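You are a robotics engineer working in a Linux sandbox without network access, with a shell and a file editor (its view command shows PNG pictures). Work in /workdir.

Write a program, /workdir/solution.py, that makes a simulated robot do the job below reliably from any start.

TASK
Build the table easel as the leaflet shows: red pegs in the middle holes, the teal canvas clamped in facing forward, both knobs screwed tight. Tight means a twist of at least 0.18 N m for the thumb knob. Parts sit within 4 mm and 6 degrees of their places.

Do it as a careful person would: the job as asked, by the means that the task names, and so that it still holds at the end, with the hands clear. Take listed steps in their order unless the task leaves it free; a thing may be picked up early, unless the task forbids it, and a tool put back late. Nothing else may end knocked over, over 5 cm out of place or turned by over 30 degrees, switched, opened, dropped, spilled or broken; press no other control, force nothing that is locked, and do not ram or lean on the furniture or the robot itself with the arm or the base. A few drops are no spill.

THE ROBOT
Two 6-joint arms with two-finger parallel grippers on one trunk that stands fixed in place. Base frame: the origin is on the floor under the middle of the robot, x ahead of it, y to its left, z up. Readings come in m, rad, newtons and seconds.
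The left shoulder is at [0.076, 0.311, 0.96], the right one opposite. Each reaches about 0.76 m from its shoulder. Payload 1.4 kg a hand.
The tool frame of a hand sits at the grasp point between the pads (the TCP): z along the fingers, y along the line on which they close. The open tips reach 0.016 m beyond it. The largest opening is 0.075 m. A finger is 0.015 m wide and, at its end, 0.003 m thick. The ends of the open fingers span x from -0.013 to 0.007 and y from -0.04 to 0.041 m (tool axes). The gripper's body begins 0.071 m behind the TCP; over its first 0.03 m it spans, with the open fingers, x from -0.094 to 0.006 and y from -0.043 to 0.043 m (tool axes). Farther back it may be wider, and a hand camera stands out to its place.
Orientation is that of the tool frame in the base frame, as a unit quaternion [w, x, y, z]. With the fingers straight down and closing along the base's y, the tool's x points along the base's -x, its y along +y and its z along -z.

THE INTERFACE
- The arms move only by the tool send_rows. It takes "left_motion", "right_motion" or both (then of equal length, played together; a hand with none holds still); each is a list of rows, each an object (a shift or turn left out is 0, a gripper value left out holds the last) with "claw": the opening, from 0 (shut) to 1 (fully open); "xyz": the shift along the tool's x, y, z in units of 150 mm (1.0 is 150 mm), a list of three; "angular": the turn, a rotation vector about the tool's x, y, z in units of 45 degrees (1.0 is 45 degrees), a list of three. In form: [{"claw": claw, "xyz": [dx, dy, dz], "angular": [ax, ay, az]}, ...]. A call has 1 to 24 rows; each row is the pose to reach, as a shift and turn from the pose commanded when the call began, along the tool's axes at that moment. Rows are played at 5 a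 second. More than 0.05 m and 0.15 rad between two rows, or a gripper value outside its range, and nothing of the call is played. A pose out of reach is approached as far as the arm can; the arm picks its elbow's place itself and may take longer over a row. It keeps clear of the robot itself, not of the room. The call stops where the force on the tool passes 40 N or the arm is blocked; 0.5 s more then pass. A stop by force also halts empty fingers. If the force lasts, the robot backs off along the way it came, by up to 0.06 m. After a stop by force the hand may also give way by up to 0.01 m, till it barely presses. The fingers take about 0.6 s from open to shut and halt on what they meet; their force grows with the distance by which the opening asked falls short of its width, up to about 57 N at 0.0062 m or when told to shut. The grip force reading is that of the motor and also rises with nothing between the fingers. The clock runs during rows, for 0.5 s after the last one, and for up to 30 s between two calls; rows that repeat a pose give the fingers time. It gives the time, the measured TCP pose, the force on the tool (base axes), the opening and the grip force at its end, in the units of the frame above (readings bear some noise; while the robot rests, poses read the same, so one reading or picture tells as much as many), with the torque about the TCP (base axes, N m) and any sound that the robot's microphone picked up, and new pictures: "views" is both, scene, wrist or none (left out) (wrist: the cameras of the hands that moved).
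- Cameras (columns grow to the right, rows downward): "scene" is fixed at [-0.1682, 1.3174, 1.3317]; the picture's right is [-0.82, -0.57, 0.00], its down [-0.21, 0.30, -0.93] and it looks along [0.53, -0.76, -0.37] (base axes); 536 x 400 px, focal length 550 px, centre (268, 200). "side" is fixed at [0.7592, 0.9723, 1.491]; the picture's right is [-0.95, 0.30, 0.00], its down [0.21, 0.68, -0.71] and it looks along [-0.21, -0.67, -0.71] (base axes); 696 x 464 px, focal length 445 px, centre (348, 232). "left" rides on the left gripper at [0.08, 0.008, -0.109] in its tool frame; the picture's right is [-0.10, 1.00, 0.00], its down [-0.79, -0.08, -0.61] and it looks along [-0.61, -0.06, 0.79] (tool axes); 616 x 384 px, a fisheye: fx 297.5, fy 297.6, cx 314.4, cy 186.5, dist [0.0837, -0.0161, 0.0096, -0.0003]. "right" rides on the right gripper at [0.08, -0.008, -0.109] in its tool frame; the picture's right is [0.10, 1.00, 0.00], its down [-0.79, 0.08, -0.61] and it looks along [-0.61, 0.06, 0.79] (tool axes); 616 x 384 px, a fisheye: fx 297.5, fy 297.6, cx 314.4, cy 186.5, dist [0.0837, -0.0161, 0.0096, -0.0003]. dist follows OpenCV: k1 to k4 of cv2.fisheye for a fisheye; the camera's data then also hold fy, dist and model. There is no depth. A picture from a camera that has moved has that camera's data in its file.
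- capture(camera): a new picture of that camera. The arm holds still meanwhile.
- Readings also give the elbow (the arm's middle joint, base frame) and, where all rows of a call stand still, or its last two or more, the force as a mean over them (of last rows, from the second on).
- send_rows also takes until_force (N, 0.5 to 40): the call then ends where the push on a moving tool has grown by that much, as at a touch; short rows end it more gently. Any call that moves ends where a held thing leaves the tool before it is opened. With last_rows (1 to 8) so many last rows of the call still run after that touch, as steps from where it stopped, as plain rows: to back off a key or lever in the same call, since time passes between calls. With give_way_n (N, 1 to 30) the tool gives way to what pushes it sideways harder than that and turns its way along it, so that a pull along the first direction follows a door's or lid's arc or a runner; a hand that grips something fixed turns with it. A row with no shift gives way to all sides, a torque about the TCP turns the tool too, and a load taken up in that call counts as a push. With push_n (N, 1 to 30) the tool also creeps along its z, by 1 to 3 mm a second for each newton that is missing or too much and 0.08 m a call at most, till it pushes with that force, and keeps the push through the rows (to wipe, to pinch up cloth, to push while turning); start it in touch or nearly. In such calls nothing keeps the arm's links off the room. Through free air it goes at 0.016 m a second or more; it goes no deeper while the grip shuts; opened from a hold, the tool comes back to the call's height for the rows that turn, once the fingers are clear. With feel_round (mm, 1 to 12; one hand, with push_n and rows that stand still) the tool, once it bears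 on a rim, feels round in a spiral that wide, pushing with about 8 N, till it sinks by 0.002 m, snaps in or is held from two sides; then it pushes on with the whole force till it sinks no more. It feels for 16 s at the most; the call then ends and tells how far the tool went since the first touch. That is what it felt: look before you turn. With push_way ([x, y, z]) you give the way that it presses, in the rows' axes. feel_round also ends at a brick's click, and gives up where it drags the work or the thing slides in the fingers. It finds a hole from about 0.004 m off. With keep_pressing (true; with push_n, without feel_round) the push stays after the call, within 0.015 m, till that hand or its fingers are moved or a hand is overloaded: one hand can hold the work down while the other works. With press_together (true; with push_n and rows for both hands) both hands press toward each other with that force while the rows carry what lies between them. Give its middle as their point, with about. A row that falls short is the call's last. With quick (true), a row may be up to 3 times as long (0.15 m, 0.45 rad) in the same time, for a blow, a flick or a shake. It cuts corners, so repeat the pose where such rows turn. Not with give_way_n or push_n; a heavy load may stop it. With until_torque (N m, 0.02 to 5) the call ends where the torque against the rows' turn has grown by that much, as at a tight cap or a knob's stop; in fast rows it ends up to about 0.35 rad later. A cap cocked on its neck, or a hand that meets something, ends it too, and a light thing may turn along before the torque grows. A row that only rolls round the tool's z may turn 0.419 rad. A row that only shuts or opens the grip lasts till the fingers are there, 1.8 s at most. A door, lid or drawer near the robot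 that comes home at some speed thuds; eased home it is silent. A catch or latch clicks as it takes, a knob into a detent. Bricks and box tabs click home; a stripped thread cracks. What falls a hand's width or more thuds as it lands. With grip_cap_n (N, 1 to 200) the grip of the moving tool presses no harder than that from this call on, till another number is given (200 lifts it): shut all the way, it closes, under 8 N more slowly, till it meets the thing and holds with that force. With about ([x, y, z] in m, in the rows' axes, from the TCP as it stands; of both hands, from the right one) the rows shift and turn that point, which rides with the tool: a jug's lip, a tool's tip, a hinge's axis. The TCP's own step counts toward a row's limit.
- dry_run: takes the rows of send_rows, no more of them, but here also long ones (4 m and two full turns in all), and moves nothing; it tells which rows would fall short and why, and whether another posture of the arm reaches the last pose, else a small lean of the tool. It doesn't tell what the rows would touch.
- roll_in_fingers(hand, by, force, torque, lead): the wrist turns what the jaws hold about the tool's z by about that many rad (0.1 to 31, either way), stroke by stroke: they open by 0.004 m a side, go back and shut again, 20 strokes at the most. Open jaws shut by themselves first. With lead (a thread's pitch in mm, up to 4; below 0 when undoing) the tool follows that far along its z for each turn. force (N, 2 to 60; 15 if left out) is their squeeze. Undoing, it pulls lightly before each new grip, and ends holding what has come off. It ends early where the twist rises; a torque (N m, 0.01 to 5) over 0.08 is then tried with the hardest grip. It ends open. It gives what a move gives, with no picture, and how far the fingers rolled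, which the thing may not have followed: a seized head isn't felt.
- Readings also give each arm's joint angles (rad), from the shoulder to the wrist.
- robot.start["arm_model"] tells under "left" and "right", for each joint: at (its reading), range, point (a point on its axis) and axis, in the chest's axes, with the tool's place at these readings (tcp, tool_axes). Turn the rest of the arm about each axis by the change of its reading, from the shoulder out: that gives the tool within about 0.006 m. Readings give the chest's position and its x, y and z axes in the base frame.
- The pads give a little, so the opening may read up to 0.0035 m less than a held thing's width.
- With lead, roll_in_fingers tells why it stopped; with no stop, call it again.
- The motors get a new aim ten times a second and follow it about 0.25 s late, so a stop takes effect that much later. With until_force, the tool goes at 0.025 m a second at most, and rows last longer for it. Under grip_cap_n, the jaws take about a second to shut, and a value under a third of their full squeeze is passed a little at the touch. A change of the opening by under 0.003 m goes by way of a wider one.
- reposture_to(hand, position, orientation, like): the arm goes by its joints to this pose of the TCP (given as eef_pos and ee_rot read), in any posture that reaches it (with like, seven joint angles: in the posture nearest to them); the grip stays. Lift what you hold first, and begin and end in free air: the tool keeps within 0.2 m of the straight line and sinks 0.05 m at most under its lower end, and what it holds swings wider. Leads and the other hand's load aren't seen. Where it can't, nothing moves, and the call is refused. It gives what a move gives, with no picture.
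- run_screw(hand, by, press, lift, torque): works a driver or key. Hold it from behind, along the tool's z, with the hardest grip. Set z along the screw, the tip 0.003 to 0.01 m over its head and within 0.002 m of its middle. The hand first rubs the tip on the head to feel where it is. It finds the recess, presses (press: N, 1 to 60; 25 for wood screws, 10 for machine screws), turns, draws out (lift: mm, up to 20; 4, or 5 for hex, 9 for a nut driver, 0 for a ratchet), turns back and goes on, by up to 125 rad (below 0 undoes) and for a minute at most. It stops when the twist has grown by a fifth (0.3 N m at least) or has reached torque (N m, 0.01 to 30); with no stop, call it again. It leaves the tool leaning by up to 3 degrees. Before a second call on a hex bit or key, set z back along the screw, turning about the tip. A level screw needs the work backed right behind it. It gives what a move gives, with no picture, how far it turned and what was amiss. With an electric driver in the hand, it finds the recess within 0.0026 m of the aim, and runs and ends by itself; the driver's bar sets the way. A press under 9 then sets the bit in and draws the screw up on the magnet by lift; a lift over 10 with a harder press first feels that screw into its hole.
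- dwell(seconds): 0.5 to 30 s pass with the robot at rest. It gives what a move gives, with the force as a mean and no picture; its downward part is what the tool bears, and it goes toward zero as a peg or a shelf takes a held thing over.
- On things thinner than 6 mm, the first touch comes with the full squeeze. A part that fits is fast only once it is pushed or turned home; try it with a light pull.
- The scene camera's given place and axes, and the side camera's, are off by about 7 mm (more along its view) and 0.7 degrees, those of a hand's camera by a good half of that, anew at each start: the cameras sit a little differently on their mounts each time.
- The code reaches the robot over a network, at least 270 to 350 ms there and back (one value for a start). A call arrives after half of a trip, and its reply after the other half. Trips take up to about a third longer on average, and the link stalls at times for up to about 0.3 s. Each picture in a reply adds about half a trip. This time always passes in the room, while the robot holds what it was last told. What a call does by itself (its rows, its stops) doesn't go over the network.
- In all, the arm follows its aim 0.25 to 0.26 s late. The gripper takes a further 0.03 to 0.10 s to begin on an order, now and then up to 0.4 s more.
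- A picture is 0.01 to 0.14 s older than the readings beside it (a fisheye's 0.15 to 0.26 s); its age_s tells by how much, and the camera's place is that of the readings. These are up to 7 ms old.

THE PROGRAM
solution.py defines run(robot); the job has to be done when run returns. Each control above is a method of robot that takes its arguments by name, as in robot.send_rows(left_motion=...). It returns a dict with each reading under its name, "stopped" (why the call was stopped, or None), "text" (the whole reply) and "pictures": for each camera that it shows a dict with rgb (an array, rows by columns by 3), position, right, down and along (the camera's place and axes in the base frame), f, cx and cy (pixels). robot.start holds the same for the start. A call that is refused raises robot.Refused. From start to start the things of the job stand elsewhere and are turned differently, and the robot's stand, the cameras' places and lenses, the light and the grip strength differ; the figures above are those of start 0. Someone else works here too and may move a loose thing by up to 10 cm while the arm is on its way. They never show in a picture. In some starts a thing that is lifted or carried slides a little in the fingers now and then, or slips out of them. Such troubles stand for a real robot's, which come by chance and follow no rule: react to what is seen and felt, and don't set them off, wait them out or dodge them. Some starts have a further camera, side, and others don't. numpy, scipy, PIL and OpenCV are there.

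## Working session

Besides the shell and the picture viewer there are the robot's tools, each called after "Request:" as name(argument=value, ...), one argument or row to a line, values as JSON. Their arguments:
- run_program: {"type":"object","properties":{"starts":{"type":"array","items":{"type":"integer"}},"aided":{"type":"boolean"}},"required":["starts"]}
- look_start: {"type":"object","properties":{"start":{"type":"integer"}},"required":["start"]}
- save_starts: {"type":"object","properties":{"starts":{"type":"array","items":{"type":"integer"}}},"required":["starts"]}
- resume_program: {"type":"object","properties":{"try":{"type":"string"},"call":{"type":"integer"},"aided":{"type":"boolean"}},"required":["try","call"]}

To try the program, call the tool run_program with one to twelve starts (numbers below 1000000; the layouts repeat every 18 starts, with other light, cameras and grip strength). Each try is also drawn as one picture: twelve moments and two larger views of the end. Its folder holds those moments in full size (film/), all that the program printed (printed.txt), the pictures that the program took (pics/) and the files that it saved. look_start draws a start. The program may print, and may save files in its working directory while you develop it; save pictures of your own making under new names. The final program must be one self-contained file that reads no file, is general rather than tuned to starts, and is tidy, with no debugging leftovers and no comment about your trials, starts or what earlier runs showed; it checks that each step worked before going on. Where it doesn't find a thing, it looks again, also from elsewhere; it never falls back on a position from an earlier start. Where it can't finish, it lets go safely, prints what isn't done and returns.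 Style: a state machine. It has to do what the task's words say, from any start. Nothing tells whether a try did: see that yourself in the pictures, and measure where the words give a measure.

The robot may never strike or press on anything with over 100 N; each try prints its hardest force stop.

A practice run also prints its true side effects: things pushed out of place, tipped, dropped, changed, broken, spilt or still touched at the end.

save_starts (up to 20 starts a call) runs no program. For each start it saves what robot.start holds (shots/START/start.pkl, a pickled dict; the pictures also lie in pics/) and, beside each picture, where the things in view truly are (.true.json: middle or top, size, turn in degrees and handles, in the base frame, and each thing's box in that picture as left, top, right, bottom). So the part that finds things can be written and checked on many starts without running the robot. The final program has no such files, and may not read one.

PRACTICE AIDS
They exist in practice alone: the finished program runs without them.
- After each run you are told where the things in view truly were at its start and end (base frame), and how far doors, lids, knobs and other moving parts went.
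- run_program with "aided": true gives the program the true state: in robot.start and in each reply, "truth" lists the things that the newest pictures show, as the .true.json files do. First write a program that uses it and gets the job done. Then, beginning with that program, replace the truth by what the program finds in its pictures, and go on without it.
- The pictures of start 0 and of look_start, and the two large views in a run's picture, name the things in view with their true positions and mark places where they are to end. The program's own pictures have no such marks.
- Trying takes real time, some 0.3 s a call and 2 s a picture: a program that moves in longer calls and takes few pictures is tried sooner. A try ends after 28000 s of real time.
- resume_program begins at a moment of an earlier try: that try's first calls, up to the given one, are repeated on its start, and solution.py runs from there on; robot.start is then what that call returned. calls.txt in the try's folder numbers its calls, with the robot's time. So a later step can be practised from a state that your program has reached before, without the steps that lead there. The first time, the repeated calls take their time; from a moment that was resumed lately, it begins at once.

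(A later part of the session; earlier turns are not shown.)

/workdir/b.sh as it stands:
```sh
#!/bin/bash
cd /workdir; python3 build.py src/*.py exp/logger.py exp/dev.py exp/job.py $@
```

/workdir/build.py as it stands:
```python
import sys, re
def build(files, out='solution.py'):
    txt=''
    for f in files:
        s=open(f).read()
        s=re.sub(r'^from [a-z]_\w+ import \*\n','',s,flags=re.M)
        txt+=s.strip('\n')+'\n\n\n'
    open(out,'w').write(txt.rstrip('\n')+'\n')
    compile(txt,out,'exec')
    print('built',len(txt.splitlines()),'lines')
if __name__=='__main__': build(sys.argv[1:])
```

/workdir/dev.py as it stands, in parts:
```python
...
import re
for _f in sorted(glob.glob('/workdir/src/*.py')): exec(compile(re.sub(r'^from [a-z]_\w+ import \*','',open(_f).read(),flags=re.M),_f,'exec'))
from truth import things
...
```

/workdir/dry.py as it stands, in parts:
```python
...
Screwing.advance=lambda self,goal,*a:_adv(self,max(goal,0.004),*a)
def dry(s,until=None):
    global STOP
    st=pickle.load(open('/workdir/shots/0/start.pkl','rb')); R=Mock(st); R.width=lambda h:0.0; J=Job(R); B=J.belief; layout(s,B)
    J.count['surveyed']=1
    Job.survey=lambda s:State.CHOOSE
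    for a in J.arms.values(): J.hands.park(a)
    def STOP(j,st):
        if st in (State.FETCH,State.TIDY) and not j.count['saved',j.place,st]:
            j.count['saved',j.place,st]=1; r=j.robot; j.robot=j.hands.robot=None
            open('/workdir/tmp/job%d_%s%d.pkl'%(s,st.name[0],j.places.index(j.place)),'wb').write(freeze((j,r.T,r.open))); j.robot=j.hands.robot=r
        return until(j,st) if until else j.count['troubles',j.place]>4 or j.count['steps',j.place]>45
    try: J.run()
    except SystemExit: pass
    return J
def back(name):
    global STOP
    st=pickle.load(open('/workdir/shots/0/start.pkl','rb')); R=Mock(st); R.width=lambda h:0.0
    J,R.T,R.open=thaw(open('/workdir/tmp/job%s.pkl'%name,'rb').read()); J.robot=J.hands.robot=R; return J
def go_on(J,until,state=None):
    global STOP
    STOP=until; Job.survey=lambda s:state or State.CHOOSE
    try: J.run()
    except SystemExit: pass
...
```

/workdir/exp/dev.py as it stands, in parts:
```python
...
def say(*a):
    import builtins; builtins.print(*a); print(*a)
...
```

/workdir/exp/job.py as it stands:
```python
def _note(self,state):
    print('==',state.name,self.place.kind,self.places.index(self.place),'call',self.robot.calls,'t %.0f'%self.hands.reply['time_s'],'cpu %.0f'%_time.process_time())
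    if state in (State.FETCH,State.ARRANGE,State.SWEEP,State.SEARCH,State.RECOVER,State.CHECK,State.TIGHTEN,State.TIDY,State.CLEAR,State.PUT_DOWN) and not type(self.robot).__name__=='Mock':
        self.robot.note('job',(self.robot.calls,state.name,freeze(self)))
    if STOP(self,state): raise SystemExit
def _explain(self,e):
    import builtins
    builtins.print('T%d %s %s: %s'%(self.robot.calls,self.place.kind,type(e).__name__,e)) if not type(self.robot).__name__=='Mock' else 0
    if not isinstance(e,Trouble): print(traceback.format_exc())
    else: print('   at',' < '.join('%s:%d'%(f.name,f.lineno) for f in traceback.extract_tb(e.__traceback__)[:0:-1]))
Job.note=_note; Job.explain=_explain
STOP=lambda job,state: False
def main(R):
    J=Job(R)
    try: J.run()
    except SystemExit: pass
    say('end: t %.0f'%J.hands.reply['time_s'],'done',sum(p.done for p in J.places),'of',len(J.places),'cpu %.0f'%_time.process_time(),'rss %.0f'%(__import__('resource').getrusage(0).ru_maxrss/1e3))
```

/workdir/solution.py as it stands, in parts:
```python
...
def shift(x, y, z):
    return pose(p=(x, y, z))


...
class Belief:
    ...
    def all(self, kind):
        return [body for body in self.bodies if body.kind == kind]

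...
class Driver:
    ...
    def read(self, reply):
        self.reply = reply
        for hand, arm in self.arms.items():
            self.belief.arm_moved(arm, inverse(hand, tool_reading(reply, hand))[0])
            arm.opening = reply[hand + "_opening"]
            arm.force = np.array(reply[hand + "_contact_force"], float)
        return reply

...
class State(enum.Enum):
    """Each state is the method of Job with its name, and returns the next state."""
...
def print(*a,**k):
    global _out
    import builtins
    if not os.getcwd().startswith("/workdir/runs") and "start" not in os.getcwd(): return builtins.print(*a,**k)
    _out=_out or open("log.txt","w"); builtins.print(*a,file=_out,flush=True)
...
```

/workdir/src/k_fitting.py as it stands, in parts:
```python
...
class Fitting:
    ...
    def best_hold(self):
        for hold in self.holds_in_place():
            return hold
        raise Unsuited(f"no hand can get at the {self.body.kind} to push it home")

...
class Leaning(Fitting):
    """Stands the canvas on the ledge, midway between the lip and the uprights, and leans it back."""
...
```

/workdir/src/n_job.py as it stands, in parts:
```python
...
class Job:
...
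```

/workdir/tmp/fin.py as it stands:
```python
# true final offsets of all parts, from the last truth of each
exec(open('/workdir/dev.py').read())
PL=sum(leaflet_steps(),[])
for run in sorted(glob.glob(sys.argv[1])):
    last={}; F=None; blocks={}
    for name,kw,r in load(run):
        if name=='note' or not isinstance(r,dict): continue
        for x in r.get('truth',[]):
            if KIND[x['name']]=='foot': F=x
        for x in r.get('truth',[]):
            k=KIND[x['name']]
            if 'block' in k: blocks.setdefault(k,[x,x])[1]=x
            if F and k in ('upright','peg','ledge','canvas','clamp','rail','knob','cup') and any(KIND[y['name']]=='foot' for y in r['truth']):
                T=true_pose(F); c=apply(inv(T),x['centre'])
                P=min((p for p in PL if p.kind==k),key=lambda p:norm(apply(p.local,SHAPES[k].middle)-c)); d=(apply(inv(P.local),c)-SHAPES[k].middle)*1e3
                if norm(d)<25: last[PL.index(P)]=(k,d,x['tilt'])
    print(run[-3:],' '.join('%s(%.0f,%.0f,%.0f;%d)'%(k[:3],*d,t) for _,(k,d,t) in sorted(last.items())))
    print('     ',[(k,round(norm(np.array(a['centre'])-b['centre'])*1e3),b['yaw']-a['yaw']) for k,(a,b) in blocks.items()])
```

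Request:
run_program(
  starts=[127,129,132,136],
  aided=true,
)

```text
start 127: the program ran to its end; ended at 691 s after 331 calls; force stops 0; side effects: none; picture: runs/024_start127/film.png
truly, at the start (base frame, m): easel foot middle [0.544, 0.16, 0.769], turned 94.0 degrees; easel upright middle [0.497, 0.352, 0.747], turned -88.0 degrees; stop peg middle [0.57, -0.119, 0.747], turned 8.0 degrees; palette cup middle [0.539, -0.05, 0.754], turned -16.0 degrees; easel upright middle [0.464, 0.412, 0.747], turned -82.0 degrees; stop peg middle [0.466, -0.279, 0.747], turned -116.0 degrees; palette cup middle [0.751, -0.244, 0.754], turned 152.0 degrees; easel ledge middle [0.497, 0.498, 0.75], turned 4.0 degrees; teal canvas middle [0.653, -0.084, 0.797], turned -85.0 degrees; canvas clamp middle [0.434, -0.092, 0.748], turned 49.0 degrees; head rail middle [0.329, -0.069, 0.746], turned -78.0 degrees; thumb knob middle [0.371, 0.091, 0.75], turned 146.0 degrees; thumb knob middle [0.5, -0.229, 0.75], turned 122.0 degrees; peg block middle [0.562, -0.225, 0.753], turned -90.0 degrees; canvas block middle [0.653, -0.084, 0.753], turned -85.0 degrees
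truly, at the end (base frame, m): easel foot middle [0.538, 0.165, 0.769], turned 33.0 degrees; easel upright middle [0.576, 0.198, 0.888], turned -147.0 degrees; stop peg middle [0.587, 0.181, 0.827], turned -123.0 degrees; palette cup middle [0.539, -0.05, 0.754], turned -16.0 degrees; easel upright middle [0.493, 0.145, 0.888], turned -147.0 degrees; stop peg middle [0.503, 0.128, 0.827], turned -174.0 degrees; palette cup middle [0.751, -0.244, 0.754], turned 152.0 degrees; easel ledge middle [0.548, 0.151, 0.845], turned 33.0 degrees; teal canvas middle [0.653, -0.084, 0.797], turned -85.0 degrees; canvas clamp middle [0.434, -0.092, 0.748], turned 49.0 degrees; head rail middle [0.329, -0.069, 0.746], turned -78.0 degrees; thumb knob middle [0.371, 0.091, 0.75], turned 146.0 degrees; thumb knob middle [0.5, -0.229, 0.75], turned 122.0 degrees; canvas block middle [0.653, -0.084, 0.753], turned -85.0 degrees; peg block middle [0.562, -0.225, 0.753], turned -90.0 degrees
T235 ledge Trouble: no hand can bring the ledge to its place
T304 ledge Stopped: the arm fell short of its way
end: t 691 done 5 of 5 cpu 53 rss 345

start 129: the program ran to its end; ended at 590 s after 275 calls; force stops 0; side effects: none; picture: runs/024_start129/film.png
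truly, at the start (base frame, m): easel foot middle [0.511, 0.277, 0.769], turned -89.0 degrees; easel upright middle [0.469, 0.432, 0.747], turned -96.0 degrees; stop peg middle [0.427, -0.061, 0.747], turned -73.0 degrees; palette cup middle [0.688, -0.125, 0.754], turned 80.0 degrees; easel upright middle [0.47, 0.549, 0.747], turned -89.0 degrees; stop peg middle [0.351, -0.124, 0.747], turned -177.0 degrees; palette cup middle [0.524, -0.011, 0.754], turned -16.0 degrees; easel ledge middle [0.488, 0.667, 0.75], turned 20.0 degrees; teal canvas middle [0.674, 0.067, 0.797], turned -99.0 degrees; canvas clamp middle [0.454, 0.078, 0.749], turned -7.0 degrees; head rail middle [0.332, 0.072, 0.746], turned -84.0 degrees; thumb knob middle [0.45, 0.004, 0.75], turned 108.0 degrees; thumb knob middle [0.365, -0.071, 0.75], turned -139.0 degrees; canvas block middle [0.674, 0.067, 0.753], turned -99.0 degrees
truly, at the end (base frame, m): easel foot middle [0.522, 0.188, 0.769], turned -29.0 degrees; easel upright middle [0.481, 0.219, 0.888], turned -29.0 degrees; stop peg middle [0.56, 0.154, 0.827], turned -56.0 degrees; palette cup middle [0.688, -0.125, 0.754], turned 80.0 degrees; easel upright middle [0.569, 0.171, 0.888], turned -29.0 degrees; stop peg middle [0.472, 0.202, 0.827], turned -27.0 degrees; palette cup middle [0.524, -0.011, 0.754], turned -16.0 degrees; easel ledge middle [0.513, 0.174, 0.845], turned -29.0 degrees; teal canvas middle [0.674, 0.067, 0.797], turned -99.0 degrees; canvas clamp middle [0.454, 0.078, 0.749], turned -7.0 degrees; head rail middle [0.332, 0.072, 0.746], turned -84.0 degrees; thumb knob middle [0.45, 0.004, 0.75], turned 108.0 degrees; thumb knob middle [0.365, -0.071, 0.75], turned -139.0 degrees; canvas block middle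 [0.674, 0.067, 0.753], turned -99.0 degrees; peg block middle [0.562, -0.125, 0.753], turned -90.0 degrees
end: t 589 done 5 of 5 cpu 43 rss 336

start 132: the program ran to its end; ended at 983 s after 429 calls; force stops 0; side effects: none; picture: runs/024_start132/film.png
truly, at the start (base frame, m): easel foot middle [0.475, 0.273, 0.769], turned -80.0 degrees; easel upright middle [0.434, 0.465, 0.747], turned -90.0 degrees; stop peg middle [0.449, -0.073, 0.747], turned 104.0 degrees; palette cup middle [0.324, 0.083, 0.754], turned 100.0 degrees; easel upright middle [0.423, 0.523, 0.747], turned -88.0 degrees; stop peg middle [0.533, -0.186, 0.764], turned -121.0 degrees; palette cup middle [0.322, -0.014, 0.754], turned 160.0 degrees; easel ledge middle [0.447, 0.616, 0.75], turned -15.0 degrees; teal canvas middle [0.565, 0.032, 0.797], turned -90.0 degrees; canvas clamp middle [0.463, 0.028, 0.748], turned 82.0 degrees; head rail middle [0.307, 0.268, 0.746], turned -99.0 degrees; thumb knob middle [0.39, 0.023, 0.75], turned -82.0 degrees; thumb knob middle [0.696, 0.12, 0.75], turned -61.0 degrees; canvas block middle [0.565, 0.032, 0.753], turned -90.0 degrees; peg block middle [0.545, -0.166, 0.753], turned -121.0 degrees
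truly, at the end (base frame, m): easel foot middle [0.502, 0.193, 0.769], turned -158.0 degrees; easel upright middle [0.55, 0.205, 0.888], turned -158.0 degrees; stop peg middle [0.423, 0.324, 0.747], turned -165.0 degrees; palette cup middle [0.324, 0.083, 0.754], turned 100.0 degrees; easel upright middle [0.458, 0.168, 0.888], turned -158.0 degrees; stop peg middle [0.544, 0.223, 0.827], turned -151.0 degrees; palette cup middle [0.322, -0.014, 0.754], turned 160.0 degrees; easel ledge middle [0.495, 0.209, 0.839], turned -160.0 degrees; teal canvas middle [0.57, 0.021, 0.797], turned -91.0 degrees; canvas clamp middle [0.472, 0.005, 0.748], turned 77.0 degrees; head rail middle [0.307, 0.268, 0.746], turned -99.0 degrees; thumb knob middle [0.39, 0.023, 0.75], turned -82.0 degrees; thumb knob middle [0.696, 0.12, 0.75], turned -61.0 degrees; canvas block middle [0.57, 0.021, 0.753], turned -91.0 degrees; peg block middle [0.542, -0.168, 0.753], turned -122.0 degrees
end: t 982 done 5 of 5 cpu 62 rss 315

start 136: the program ran to its end; ended at 509 s after 240 calls; force stops 0; side effects: none; picture: runs/024_start136/film.png
truly, at the start (base frame, m): easel foot middle [0.529, 0.32, 0.769], turned -100.0 degrees; easel upright middle [0.477, 0.499, 0.747], turned -87.0 degrees; stop peg middle [0.491, -0.034, 0.747], turned -61.0 degrees; palette cup middle [0.685, 0.135, 0.754], turned 105.0 degrees; easel upright middle [0.468, 0.579, 0.747], turned -86.0 degrees; stop peg middle [0.369, -0.067, 0.747], turned -52.0 degrees; palette cup middle [0.529, 0.096, 0.754], turned -116.0 degrees; easel ledge middle [0.457, 0.699, 0.75], turned -158.0 degrees; teal canvas middle [0.615, 0.082, 0.797], turned -90.0 degrees; canvas clamp middle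 [0.387, 0.09, 0.748], turned -179.0 degrees; head rail middle [0.759, -0.102, 0.746], turned -154.0 degrees; thumb knob middle [0.694, 0.031, 0.75], turned -59.0 degrees; thumb knob middle [0.438, -0.044, 0.75], turned -27.0 degrees; canvas block middle [0.615, 0.082, 0.753], turned -90.0 degrees
truly, at the end (base frame, m): easel foot middle [0.507, 0.278, 0.769], turned -158.0 degrees; easel upright middle [0.556, 0.29, 0.888], turned -158.0 degrees; stop peg middle [0.456, 0.272, 0.827], turned -167.0 degrees; palette cup middle [0.685, 0.135, 0.754], turned 105.0 degrees; easel upright middle [0.463, 0.252, 0.888], turned -158.0 degrees; stop peg middle [0.548, 0.307, 0.827], turned -150.0 degrees; palette cup middle [0.529, 0.096, 0.754], turned -116.0 degrees; easel ledge middle [0.5, 0.293, 0.845], turned -158.0 degrees; teal canvas middle [0.615, 0.082, 0.797], turned -90.0 degrees; canvas clamp middle [0.387, 0.09, 0.748], turned -179.0 degrees; head rail middle [0.759, -0.102, 0.746], turned -154.0 degrees; thumb knob middle [0.694, 0.031, 0.75], turned -59.0 degrees; thumb knob middle [0.438, -0.044, 0.75], turned -27.0 degrees; canvas block middle [0.615, 0.082, 0.753], turned -90.0 degrees; peg block middle [0.562, -0.075, 0.753], turned -90.0 degrees; easel leaflet middle [0.765, 0.612, 0.873], turned -89.0 degrees
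T61 upright Trouble: the upright has been moved
end: t 508 done 5 of 5 cpu 39 rss 323
```

```bash
cd /workdir; for s in 127 129 132 136; do echo "#### $s"; sed -n '/FIT ledge/,$p' runs/024_start$s/log.txt | grep "poke\|misplacement\|refused\|== ARR\|Trouble\|released\|Not done\|built" | uniq | cut -c1-210; done; python3 tmp/fin.py 'runs/024_*' 2>&1 | tail -8
```

```text
#### 127
Trouble while trying to put the held part into its place: the arm fell short of its way
released [  -0.1    0.8   -1.2    4.3    0.3    0.2] [([0.547, 0.151, 0.845], 33.0, 8)] [([0.538, 0.165, 0.769], 33.0, 0)]
  misplacement ledge [   0.1    0.2   -1.1] 4.4
  misplacement peg [   0.3   -0.4    3.0] 4.2
  poke right 6 0.49 1.2 [([0.587, 0.181, 0.827], -124.0, 83), ([0.504, 0.127, 0.827], -170.0, 83)]
 poked [  -4.7   -3.0   -7.7    0.0   -0.0    0.2] [([0.587, 0.181, 0.827], -124.0, 83), ([0.504, 0.127, 0.827], -170.0, 83)] [([0.538, 0.165, 0.769], 33.0, 0)]
 poked [   8.7   -2.6    2.9    0.2    1.3    0.8] [([0.587, 0.181, 0.827], -122.0, 82), ([0.504, 0.128, 0.827], -173.0, 82)] [([0.538, 0.165, 0.769], 33.0, 0)]
 poked [  14.6   -1.0    7.6   -0.0    2.4    1.2] [([0.587, 0.181, 0.827], -125.0, 82), ([0.503, 0.129, 0.827], 178.0, 78)] [([0.538, 0.165, 0.769], 33.0, 0)]
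  misplacement peg [   0.1    0.0    0.3] 3.9
  misplacement peg [  -0.1   -1.0    1.5] 1.1
#### 129
released [   0.1    0.5   -1.8    4.7    0.3   -0.0] [([0.513, 0.172, 0.844], -29.0, 7)] [([0.521, 0.187, 0.769], -29.0, 0)]
  misplacement ledge [   0.1    0.2   -1.6] 4.7
  misplacement peg [  -0.0   -0.7    3.3] 4.4
  poke right 21 0.80 4.6 [([0.557, 0.147, 0.828], -50.0, 84), ([0.47, 0.196, 0.827], -23.0, 83)]
 poked [   0.3   -2.1   -8.6    0.3    0.1    0.0] [([0.557, 0.147, 0.828], -50.0, 84), ([0.47, 0.196, 0.827], -23.0, 83)] [([0.521, 0.187, 0.769], -29.0, 0)]
 poked [   0.1    3.3    0.4   -0.2    0.1    0.0] [([0.557, 0.147, 0.828], -50.0, 84), ([0.472, 0.201, 0.827], -26.0, 78)] [([0.521, 0.187, 0.769], -29.0, 0)]
 poked [   0.1    3.2    2.1   -0.5    0.2   -0.0] [([0.557, 0.148, 0.828], -49.0, 84), ([0.472, 0.202, 0.827], -26.0, 78)] [([0.521, 0.188, 0.769], -29.0, 0)]
  misplacement peg [  -0.4    0.2   -0.3] 3.4
  misplacement peg [   0.5   -1.0    5.6] 4.9
  poke right 21 0.83 5.0 [([0.557, 0.148, 0.828], -49.0, 84), ([0.472, 0.202, 0.827], -26.0, 78)]
 poked [  -1.5   -1.3   -8.9   -0.1   -0.1   -0.1] [([0.557, 0.148, 0.828], -49.0, 84), ([0.472, 0.202, 0.827], -26.0, 78)] [([0.521, 0.188, 0.769], -29.0, 0)]
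 poked [  -1.6    7.1    0.7   -0.9   -0.3   -0.5] [([0.56, 0.153, 0.827], -68.0, 78), ([0.472, 0.202, 0.827], -27.0, 82)] [([0.521, 0.188, 0.769], -29.0, 0)]
 poked [  -2.3    7.7    1.9   -0.8   -0.1   -0.4] [([0.56, 0.154, 0.827], -70.0, 77), ([0.472, 0.202, 0.827], -27.0, 82)] [([0.522, 0.188, 0.769], -29.0, 0)]
  misplacement peg [   0.1   -0.2   -0.5] 4.1
#### 132
  refused fit ledge 7.3
released [   0.0    0.0   -0.0   -0.0   -0.0   -0.0] [([0.485, 0.256, 0.839], -170.0, 11)] [([0.489, 0.238, 0.769], -169.0, 0)]
  misplacement ledge [   0.1    0.6    0.1] 0.0
  refused fit ledge 8.7
  misplacement peg [  -0.1   -0.5    3.2] 4.0
  poke left 35 0.65 2.7 [([0.423, 0.324, 0.747], -165.0, 90), ([0.535, 0.266, 0.828], -164.0, 86)]
  refused fit ledge 6.5
  refused fit ledge 6.8
 poked [  -3.0    1.7   -9.6   -0.0   -0.1    0.1] [([0.423, 0.324, 0.747], -165.0, 90), ([0.535, 0.266, 0.828], -164.0, 86)] [([0.489, 0.238, 0.769], -169.0, 0)]
 poked [   0.1    2.8   -0.3   -0.4    0.2   -0.1] [([0.423, 0.324, 0.747], -165.0, 90), ([0.536, 0.264, 0.828], -167.0, 82)] [([0.49, 0.238, 0.769], -169.0, 0)]
 poked [   4.3    3.2    6.0   -0.5    0.6   -0.9] [([0.423, 0.324, 0.747], -165.0, 90), ([0.536, 0.264, 0.828], -166.0, 82)] [([0.49, 0.238, 0.769], -169.0, 0)]
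  refused fit ledge 6.5
  refused fit ledge 5.8
  refused fit ledge 7.0
  misplacement peg [   0.3   -1.0    6.0] 4.5
  poke left 35 0.65 2.7 [([0.423, 0.324, 0.747], -165.0, 90), ([0.536, 0.264, 0.828], -167.0, 83)]
  refused fit ledge 6.4
  refused fit ledge 6.7
 poked [  -3.2    0.8   -7.3    0.0    0.0    0.2] [([0.423, 0.324, 0.747], -165.0, 90), ([0.536, 0.264, 0.828], -167.0, 83)] [([0.49, 0.238, 0.769], -169.0, 0)]
 poked [   1.5    2.3    0.4   -0.4    0.4   -0.9] [([0.423, 0.324, 0.747], -165.0, 90), ([0.536, 0.264, 0.828], -167.0, 82)] [([0.49, 0.237, 0.769], -169.0, 0)]
 poked [   5.0    2.9    6.2   -0.3    0.7   -0.8] [([0.423, 0.324, 0.747], -165.0, 90), ([0.536, 0.263, 0.828], -166.0, 82)] [([0.49, 0.237, 0.769], -169.0, 0)]
  refused fit ledge 6.6
  refused fit ledge 6.1
  refused fit ledge 6.9
  misplacement peg [  -0.1   -0.8    4.9] 4.5
  poke left 35 0.65 2.7 [([0.423, 0.324, 0.747], -165.0, 90), ([0.536, 0.264, 0.828], -166.0, 83)]
  refused fit ledge 6.9
 poked [  -2.6   -1.0   -9.8   -0.3    0.2   -0.4] [([0.423, 0.324, 0.747], -165.0, 90), ([0.536, 0.264, 0.828], -166.0, 83)] [([0.49, 0.237, 0.769], -169.0, 0)]
 poked [   1.3    0.8    0.4   -0.5   -0.0   -0.3] [([0.423, 0.324, 0.747], -165.0, 90), ([0.537, 0.261, 0.828], -165.0, 81)] [([0.49, 0.237, 0.769], -169.0, 0)]
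 poked [   4.6    1.2    5.1   -0.6    0.6   -0.7] [([0.423, 0.324, 0.747], -165.0, 90), ([0.537, 0.26, 0.828], -165.0, 81)] [([0.49, 0.237, 0.769], -169.0, 0)]
  refused fit ledge 6.7
  refused fit ledge 6.9
  refused fit ledge 7.4
  misplacement peg [   0.4   -0.4    3.6] 3.8
  poke left 35 0.65 2.7 [([0.423, 0.324, 0.747], -165.0, 90), ([0.537, 0.261, 0.828], -165.0, 82)]
  refused fit ledge 6.2
  refused fit ledge 6.1
 poked [  -5.1   -0.3   -7.9   -0.1   -0.3    0.1] [([0.423, 0.324, 0.747], -165.0, 90), ([0.537, 0.261, 0.828], -165.0, 82)] [([0.49, 0.237, 0.769], -169.0, 0)]
 poked [  -2.7   -0.6   -2.9    0.4   -0.4    0.4] [([0.423, 0.324, 0.747], -165.0, 90), ([0.537, 0.26, 0.827], -163.0, 82)] [([0.49, 0.237, 0.769], -169.0, 0)]
 poked [  -0.4   -0.8   -0.2    0.1   -0.2    0.5] [([0.423, 0.324, 0.747], -165.0, 90), ([0.537, 0.257, 0.827], -161.0, 82)] [([0.49, 0.237, 0.769], -169.0, 0)]
  refused fit ledge 6.4
  refused fit ledge 5.5
  refused fit ledge 6.3
  misplacement peg [   0.5   -0.4   -0.2] 3.8
  refused fit ledge 6.5
  refused fit ledge 6.7
  misplacement peg [   0.5   -0.4    4.0] 4.0
  poke left 25 0.74 4.3 [([0.423, 0.324, 0.747], -165.0, 90), ([0.537, 0.258, 0.827], -160.0, 82)]
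  refused fit ledge 6.5
  refused fit ledge 6.4
 poked [  -3.2   -1.2  -16.0    0.9   -0.5   -0.3] [([0.423, 0.324, 0.747], -165.0, 90), ([0.537, 0.256, 0.827], -159.0, 82)] [([0.491, 0.235, 0.769], -169.0, 0)]
 poked [  -0.9   -2.2   -5.3    1.2   -0.1   -0.4] [([0.423, 0.324, 0.747], -165.0, 90), ([0.539, 0.248, 0.827], -158.0, 82)] [([0.493, 0.225, 0.769], -167.0, 0)]
 poked [   0.5   -1.8   -1.3    0.6    0.0    0.0] [([0.423, 0.324, 0.747], -165.0, 90), ([0.539, 0.245, 0.827], -157.0, 82)] [([0.493, 0.222, 0.769], -166.0, 0)]
  refused fit ledge 6.9
  refused fit ledge 7.1
  refused fit ledge 7.0
  misplacement peg [   0.4   -0.4    4.0] 4.0
  poke left 26 0.75 4.4 [([0.423, 0.324, 0.747], -165.0, 90), ([0.539, 0.245, 0.827], -157.0, 82)]
  refused fit ledge 6.2
  refused fit ledge 6.0
 poked [  -0.2    2.3  -16.1   -0.4   -0.7   -1.3] [([0.423, 0.324, 0.747], -165.0, 90)] [([0.494, 0.22, 0.769], -166.0, 0)]
 poked [   1.4   -1.0   -5.0    0.3   -0.6   -0.9] [([0.423, 0.324, 0.747], -165.0, 90)] [([0.496, 0.211, 0.769], -163.0, 0)]
 poked [   1.7   -2.0   -1.8    0.3   -0.4   -0.5] [([0.423, 0.324, 0.747], -165.0, 90)] [([0.497, 0.208, 0.769], -163.0, 0)]
  refused fit ledge 6.8
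  refused fit ledge 5.9
  refused fit ledge 8.0
  misplacement peg [   0.1   -0.4    3.9] 4.0
  poke left 26 0.62 2.3 [([0.423, 0.324, 0.747], -165.0, 90)]
  refused fit ledge 6.2
  refused fit ledge 7.2
 poked [   0.5    1.7  -16.8   -0.2   -0.7   -1.3] [([0.423, 0.324, 0.747], -165.0, 90)] [([0.497, 0.206, 0.769], -162.0, 0)]
 poked [  -0.4   -1.6   -5.9    0.6   -0.6   -0.7] [([0.423, 0.324, 0.747], -165.0, 90)] [([0.501, 0.198, 0.769], -160.0, 0)]
 poked [   0.6   -3.0   -1.5    0.6   -0.5   -0.4] [([0.423, 0.324, 0.747], -165.0, 90)] [([0.502, 0.194, 0.769], -159.0, 0)]
  refused fit ledge 8.0
  refused fit ledge 7.0
  refused fit ledge 7.9
  misplacement peg [   0.2   -0.4    3.8] 4.0
  poke left 35 0.62 1.9 [([0.423, 0.324, 0.747], -165.0, 90)]
  refused fit ledge 6.7
  refused fit ledge 6.5
 poked [  -5.2    2.4   -8.8   -0.3   -0.2    0.0] [([0.423, 0.324, 0.747], -165.0, 90)] [([0.502, 0.194, 0.769], -159.0, 0)]
 poked [  -0.1    2.1    0.4   -0.4   -0.1   -0.2] [([0.423, 0.324, 0.747], -165.0, 90)] [([0.502, 0.193, 0.769], -158.0, 0)]
 poked [   1.9    3.0    3.1   -0.5    0.4   -0.4] [([0.423, 0.324, 0.747], -165.0, 90)] [([0.502, 0.193, 0.769], -158.0, 0)]
  refused fit ledge 7.4
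  refused fit ledge 6.7
  misplacement peg [   0.4   -0.4    4.0] 4.0
#### 136
released [   1.0    0.4   -1.4    4.7   -0.3    0.0] [([0.5, 0.293, 0.845], -158.0, 8)] [([0.507, 0.278, 0.769], -158.0, 0)]
  misplacement ledge [   1.2    0.3   -1.2] 4.7
  misplacement peg [  -0.1   -0.4   -0.3] 3.9
  misplacement peg [   0.0   -0.7    2.0] 0.8
127 upr(1,1,-0;13) upr(-0,0,-0;12) peg(0,-0,0;82) peg(-0,-1,2;82) led(1,-0,-1;8)
      [('peg block', 0, 0.0), ('canvas block', 0, 0.0)]
129 upr(-1,1,-0;13) upr(-1,1,-0;12) peg(-1,-0,1;82) peg(-0,-0,-0;82) led(-1,0,-1;8)
      [('canvas block', 0, 0.0), ('peg block', 0, 0.0)]
132 upr(1,0,-0;12) upr(0,0,-0;12) peg(-0,-0,1;83) peg(-0,-6,14;106) led(0,1,-7;13)
      [('canvas block', 12, -1.0), ('peg block', 4, -1.0)]
136 upr(0,1,-0;12) upr(1,1,-0;13) peg(1,-0,0;83) peg(-0,-1,2;83) led(1,0,-1;8)
      [('canvas block', 0, 0.0), ('peg block', 0, 0.0)]
```

```bash
cd /workdir && sed -n '/FIT peg 2/,/FIT ledge/p' runs/024_start132/log.txt | grep "^seen\|released\|^== [AF]\|slide\|easel at\|misplace" | cut -c1-210; cat tmp/c3.py
```

```text
== FIT peg 2 call 106 t 223 cpu 25
seen [   0.3    0.6   11.1   -0.1   -0.1   -0.1] [([0.444, 0.318, 0.83], -69.0, 78)]
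seen [  -0.3    0.9    6.9    0.4   -0.2    0.1] [([0.448, 0.319, 0.829], -68.0, 78)]
released [   1.6    0.3    6.9   -0.2    1.1    0.1] [([0.447, 0.319, 0.828], -73.0, 83)] [([0.473, 0.273, 0.769], -80.0, 0)]
  misplacement peg [   0.3   -1.5    5.8] 1.1
  misplacement peg [   0.3   -1.5    5.8] 1.1
== FETCH peg 3 call 126 t 258 cpu 27
== FETCH peg 3 call 143 t 297 cpu 29
== FIT peg 3 call 154 t 324 cpu 31
seen [  -0.2    1.0   14.1    0.5   -0.7   -0.7] [([0.452, 0.217, 0.834], -89.0, 79), ([0.447, 0.319, 0.828], -73.0, 83)]
seen [   0.4   -1.2    6.7    0.7   -0.0   -0.0] [([0.459, 0.219, 0.83], -88.0, 79), ([0.447, 0.319, 0.828], -72.0, 83)]
released [   1.6   -1.2   13.1   -0.2    0.9   -0.0] [([0.459, 0.22, 0.828], -82.0, 87), ([0.447, 0.319, 0.828], -72.0, 83)] [([0.473, 0.273, 0.769], -80.0, 0)]
  misplacement peg [   0.4   -1.8   12.6] 0.9
  misplacement peg [   0.4   -1.8   12.6] 0.9
== FETCH ledge 4 call 174 t 364 cpu 33
== ARRANGE ledge 4 call 174 t 364 cpu 33
  slide left 50 11 of 11
  easel at [  -3.8   -5.9    0.0   -0.0   -0.0    2.2]
== FETCH ledge 4 call 195 t 407 cpu 37
== FETCH ledge 4 call 212 t 441 cpu 38
== FIT ledge 4 call 223 t 465 cpu 39
exec(open('/workdir/dev.py').read())
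run,lo,hi=sys.argv[1],int(sys.argv[2]),int(sys.argv[3]); n=0; last=None
PL=sum(leaflet_steps(),[])
for name,kw,r in load(run):
    if name in('note','start') or not isinstance(r,dict): continue
    n+=1
    if not lo<=n<=hi: continue
    tr_=r.get('truth',[]); F=[x for x in tr_ if KIND[x['name']]=='foot']
    if not F: continue
    F=F[0]; T=true_pose(F); s='foot %s %d t%d'%(F['centre'],F['yaw'],F['tilt'])
    for k in ('ledge','peg'):
        for x in tr_:
            if KIND[x['name']]==k:
                c=apply(inv(T),x['centre']); P=min((p for p in PL if p.kind==k),key=lambda p:norm(apply(p.local,SHAPES[k].middle)-c)); d=(apply(inv(P.local),c)-SHAPES[k].middle)*1e3
                s+=' | %s %s t%d'%(k[0],np.round(d[2 if k=='peg' else slice(None)],0),x['tilt'])
    if s!=last: print(n,name[:4],s,(r.get('stopped') or '')[:30])
    last=s
```

```bash
cd /workdir && export OMP_NUM_THREADS=1 OPENBLAS_NUM_THREADS=1 && python3 - <<'E'
s=open('dry.py').read()
s=s.replace("def dry(s,until=None):","Pressing.look_over=lambda self:setattr(self.body,'missed',0)\ndef dry(s,until=None):")
open('dry.py','w').write(s)
E
cat > final.py <<'E'
import glob,re,sys
txt=''
for f in sorted(glob.glob('/workdir/src/*.py'),key=lambda f:f.replace('_',' ')):
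    s=re.sub(r'^from [a-z]+_\w+ import \*\n','',open(f).read(),flags=re.M)
    s=''.join(l for l in s.splitlines(True) if not l.rstrip().endswith('#D'))
    txt+=s.strip('\n')+'\n\n\n'
txt=txt.rstrip('\n')+'\n'; out=sys.argv[1] if len(sys.argv)>1 else '/workdir/solution.py'
compile(txt,out,'exec'); open(out,'w').write(txt); print(out,len(txt.splitlines()),'lines')
E
python3 final.py tmp/final.py; grep -n "^# ----" tmp/final.py | cut -c1-6,70-; grep -n "print(" tmp/final.py
cat > tmp/rc.py <<'E'
exec(open('dry.py').read().split("if __name__")[0])
for name,dx in eval(sys.argv[1]):
    J=back(name); c=J.belief.all('canvas')[0]; c.local=c.local@shift(dx,0,0); print('####',name,dx)
    go_on(J,lambda j,st: st in(State.FETCH,State.SWEEP) or j.count['troubles',j.place]>2)
E
(PYTHONPATH=$PYTHONPATH:/workdir timeout 200 python3 tmp/rc.py '[("1_F10",.004),("1_F7",-.004)]' > tmp/o1.txt 2>&1 &  PYTHONPATH=$PYTHONPATH:/workdir timeout 200 python3 tmp/rc.py '[("3_F11",.004),("3_F9",-.005)]' > tmp/o2.txt 2>&1; wait); cat tmp/o1.txt tmp/o2.txt | grep -v "slid \|CHOOSE\|lined\|grip miss\|opening" | uniq | cut -c1-150 | head -70
```

```text
tmp/final.py 3762 lines
14:# - rigid motions
99:# - the arms' kinematics
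168:# - shapes: convex solids and their edges
320:# - the parts, in metres
443:# - pictures
559:# - fitting a shape to a picture's edges
665:# - what is believed about arms and parts
1000:#-- keeping clear
1139:#-- moving the arms
1323:#-- looking
1415:#-- finding things
1633:#-- where to take hold of the parts
2009:#-- where the easel should stand
2207:#-- handling parts
2469:#-- fitting a part into its place
2836:#-- screwing a knob on
2971:#-- pushing things along the table
3220:#-- the job, as a state machine
3270:                print(f"Trouble while trying to {state.value}: {trouble}")
3754:                print(f"Trouble while leaving: {trouble}")
3757:        print("Not done: " + ", ".join(undone) if undone else "The easel is built.")
#### 1_F10 0.004
== SURVEY cup 10 call 0 t 1242 cpu 1
  misplacement canvas [   4.0   -0.5   -2.5] 1.6
== CHECK canvas 5 call 0 t 1242 cpu 1
  misplacement canvas [   4.0   -0.5   -2.5] 1.6
seen [   0.0    0.1   -2.5   -0.0   -0.0    0.0] []
released [   0.0    0.1   -2.5   -0.0   -0.0    0.0] [] []
== CHECK canvas 5 call 16 t 46 cpu 3
  misplacement canvas [   0.0   -0.5   -2.5] 1.6
== FETCH cup 10 call 16 t 46 cpu 3
#### 1_F7 -0.004
== SURVEY rail 7 call 0 t 627 cpu 3
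  misplacement canvas [  -4.0   -0.5   -2.5] 1.6
== CHECK canvas 5 call 0 t 627 cpu 3
  misplacement canvas [  -4.0   -0.5   -2.5] 1.6
seen [   0.0    0.1   -2.5   -0.0   -0.0    0.0] []
released [   0.0    0.1   -2.5   -0.0   -0.0    0.0] [] []
== CHECK canvas 5 call 16 t 49 cpu 4
  misplacement canvas [   0.0   -0.5   -2.5] 1.6
== FETCH rail 7 call 16 t 49 cpu 4
Traceback (most recent call last):
  File "/workdir/tmp/rc.py", line 3, in <module>
    J=back(name); c=J.belief.all('canvas')[0]; c.local=c.local@shift(dx,0,0); print('####',name,dx)
  File "<string>", line 41, in back
FileNotFoundError: [Errno 2] No such file or directory: '/workdir/tmp/job3_F11.pkl'
```

```bash
cd /workdir && export OMP_NUM_THREADS=1 OPENBLAS_NUM_THREADS=1 && python3 -c "
import runpy; runpy.run_path('tmp/final.py')" && cat > exp/stop3.py <<'E'
_T0=_time.time()
STOP=lambda job,state: _time.time()-_T0>6600 or sum(v for k,v in job.count.items() if k[0]=='troubles')>14
_insp,_home,_res=Job.inspect,Job.is_home,Leaning.reseat
FORCE=[False]
def _inspect(self):
    s=_insp(self)
    if s is State.LEAVE and not self.count['forced']:
        self.count['forced']=1; say('built at call',self.robot.calls)
        if int(self.robot.start['left_eef_pos'][0]*1e4)%2: return s
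        FORCE[0]=True; self.places[5].done=False; return State.CHOOSE
    return s
def _reseat(self):
    self.best_hold(); FORCE[0]=False; _res(self)
Job.inspect=_inspect; Leaning.reseat=_reseat
Job.is_home=lambda self,p: _home(self,p) and not (FORCE[0] and p.kind=='canvas')
E
./b.sh exp/stop3.py; cp -r src old/src15; (PYTHONPATH=$PYTHONPATH:/workdir nohup nice -n 19 python3 dry.py 0 2 4 5 6 7 8 9 10 11 12 13 14 15 16 17 1 3 > tmp/dryall.txt 2>&1 &)
```

```text
built 3913 lines
```

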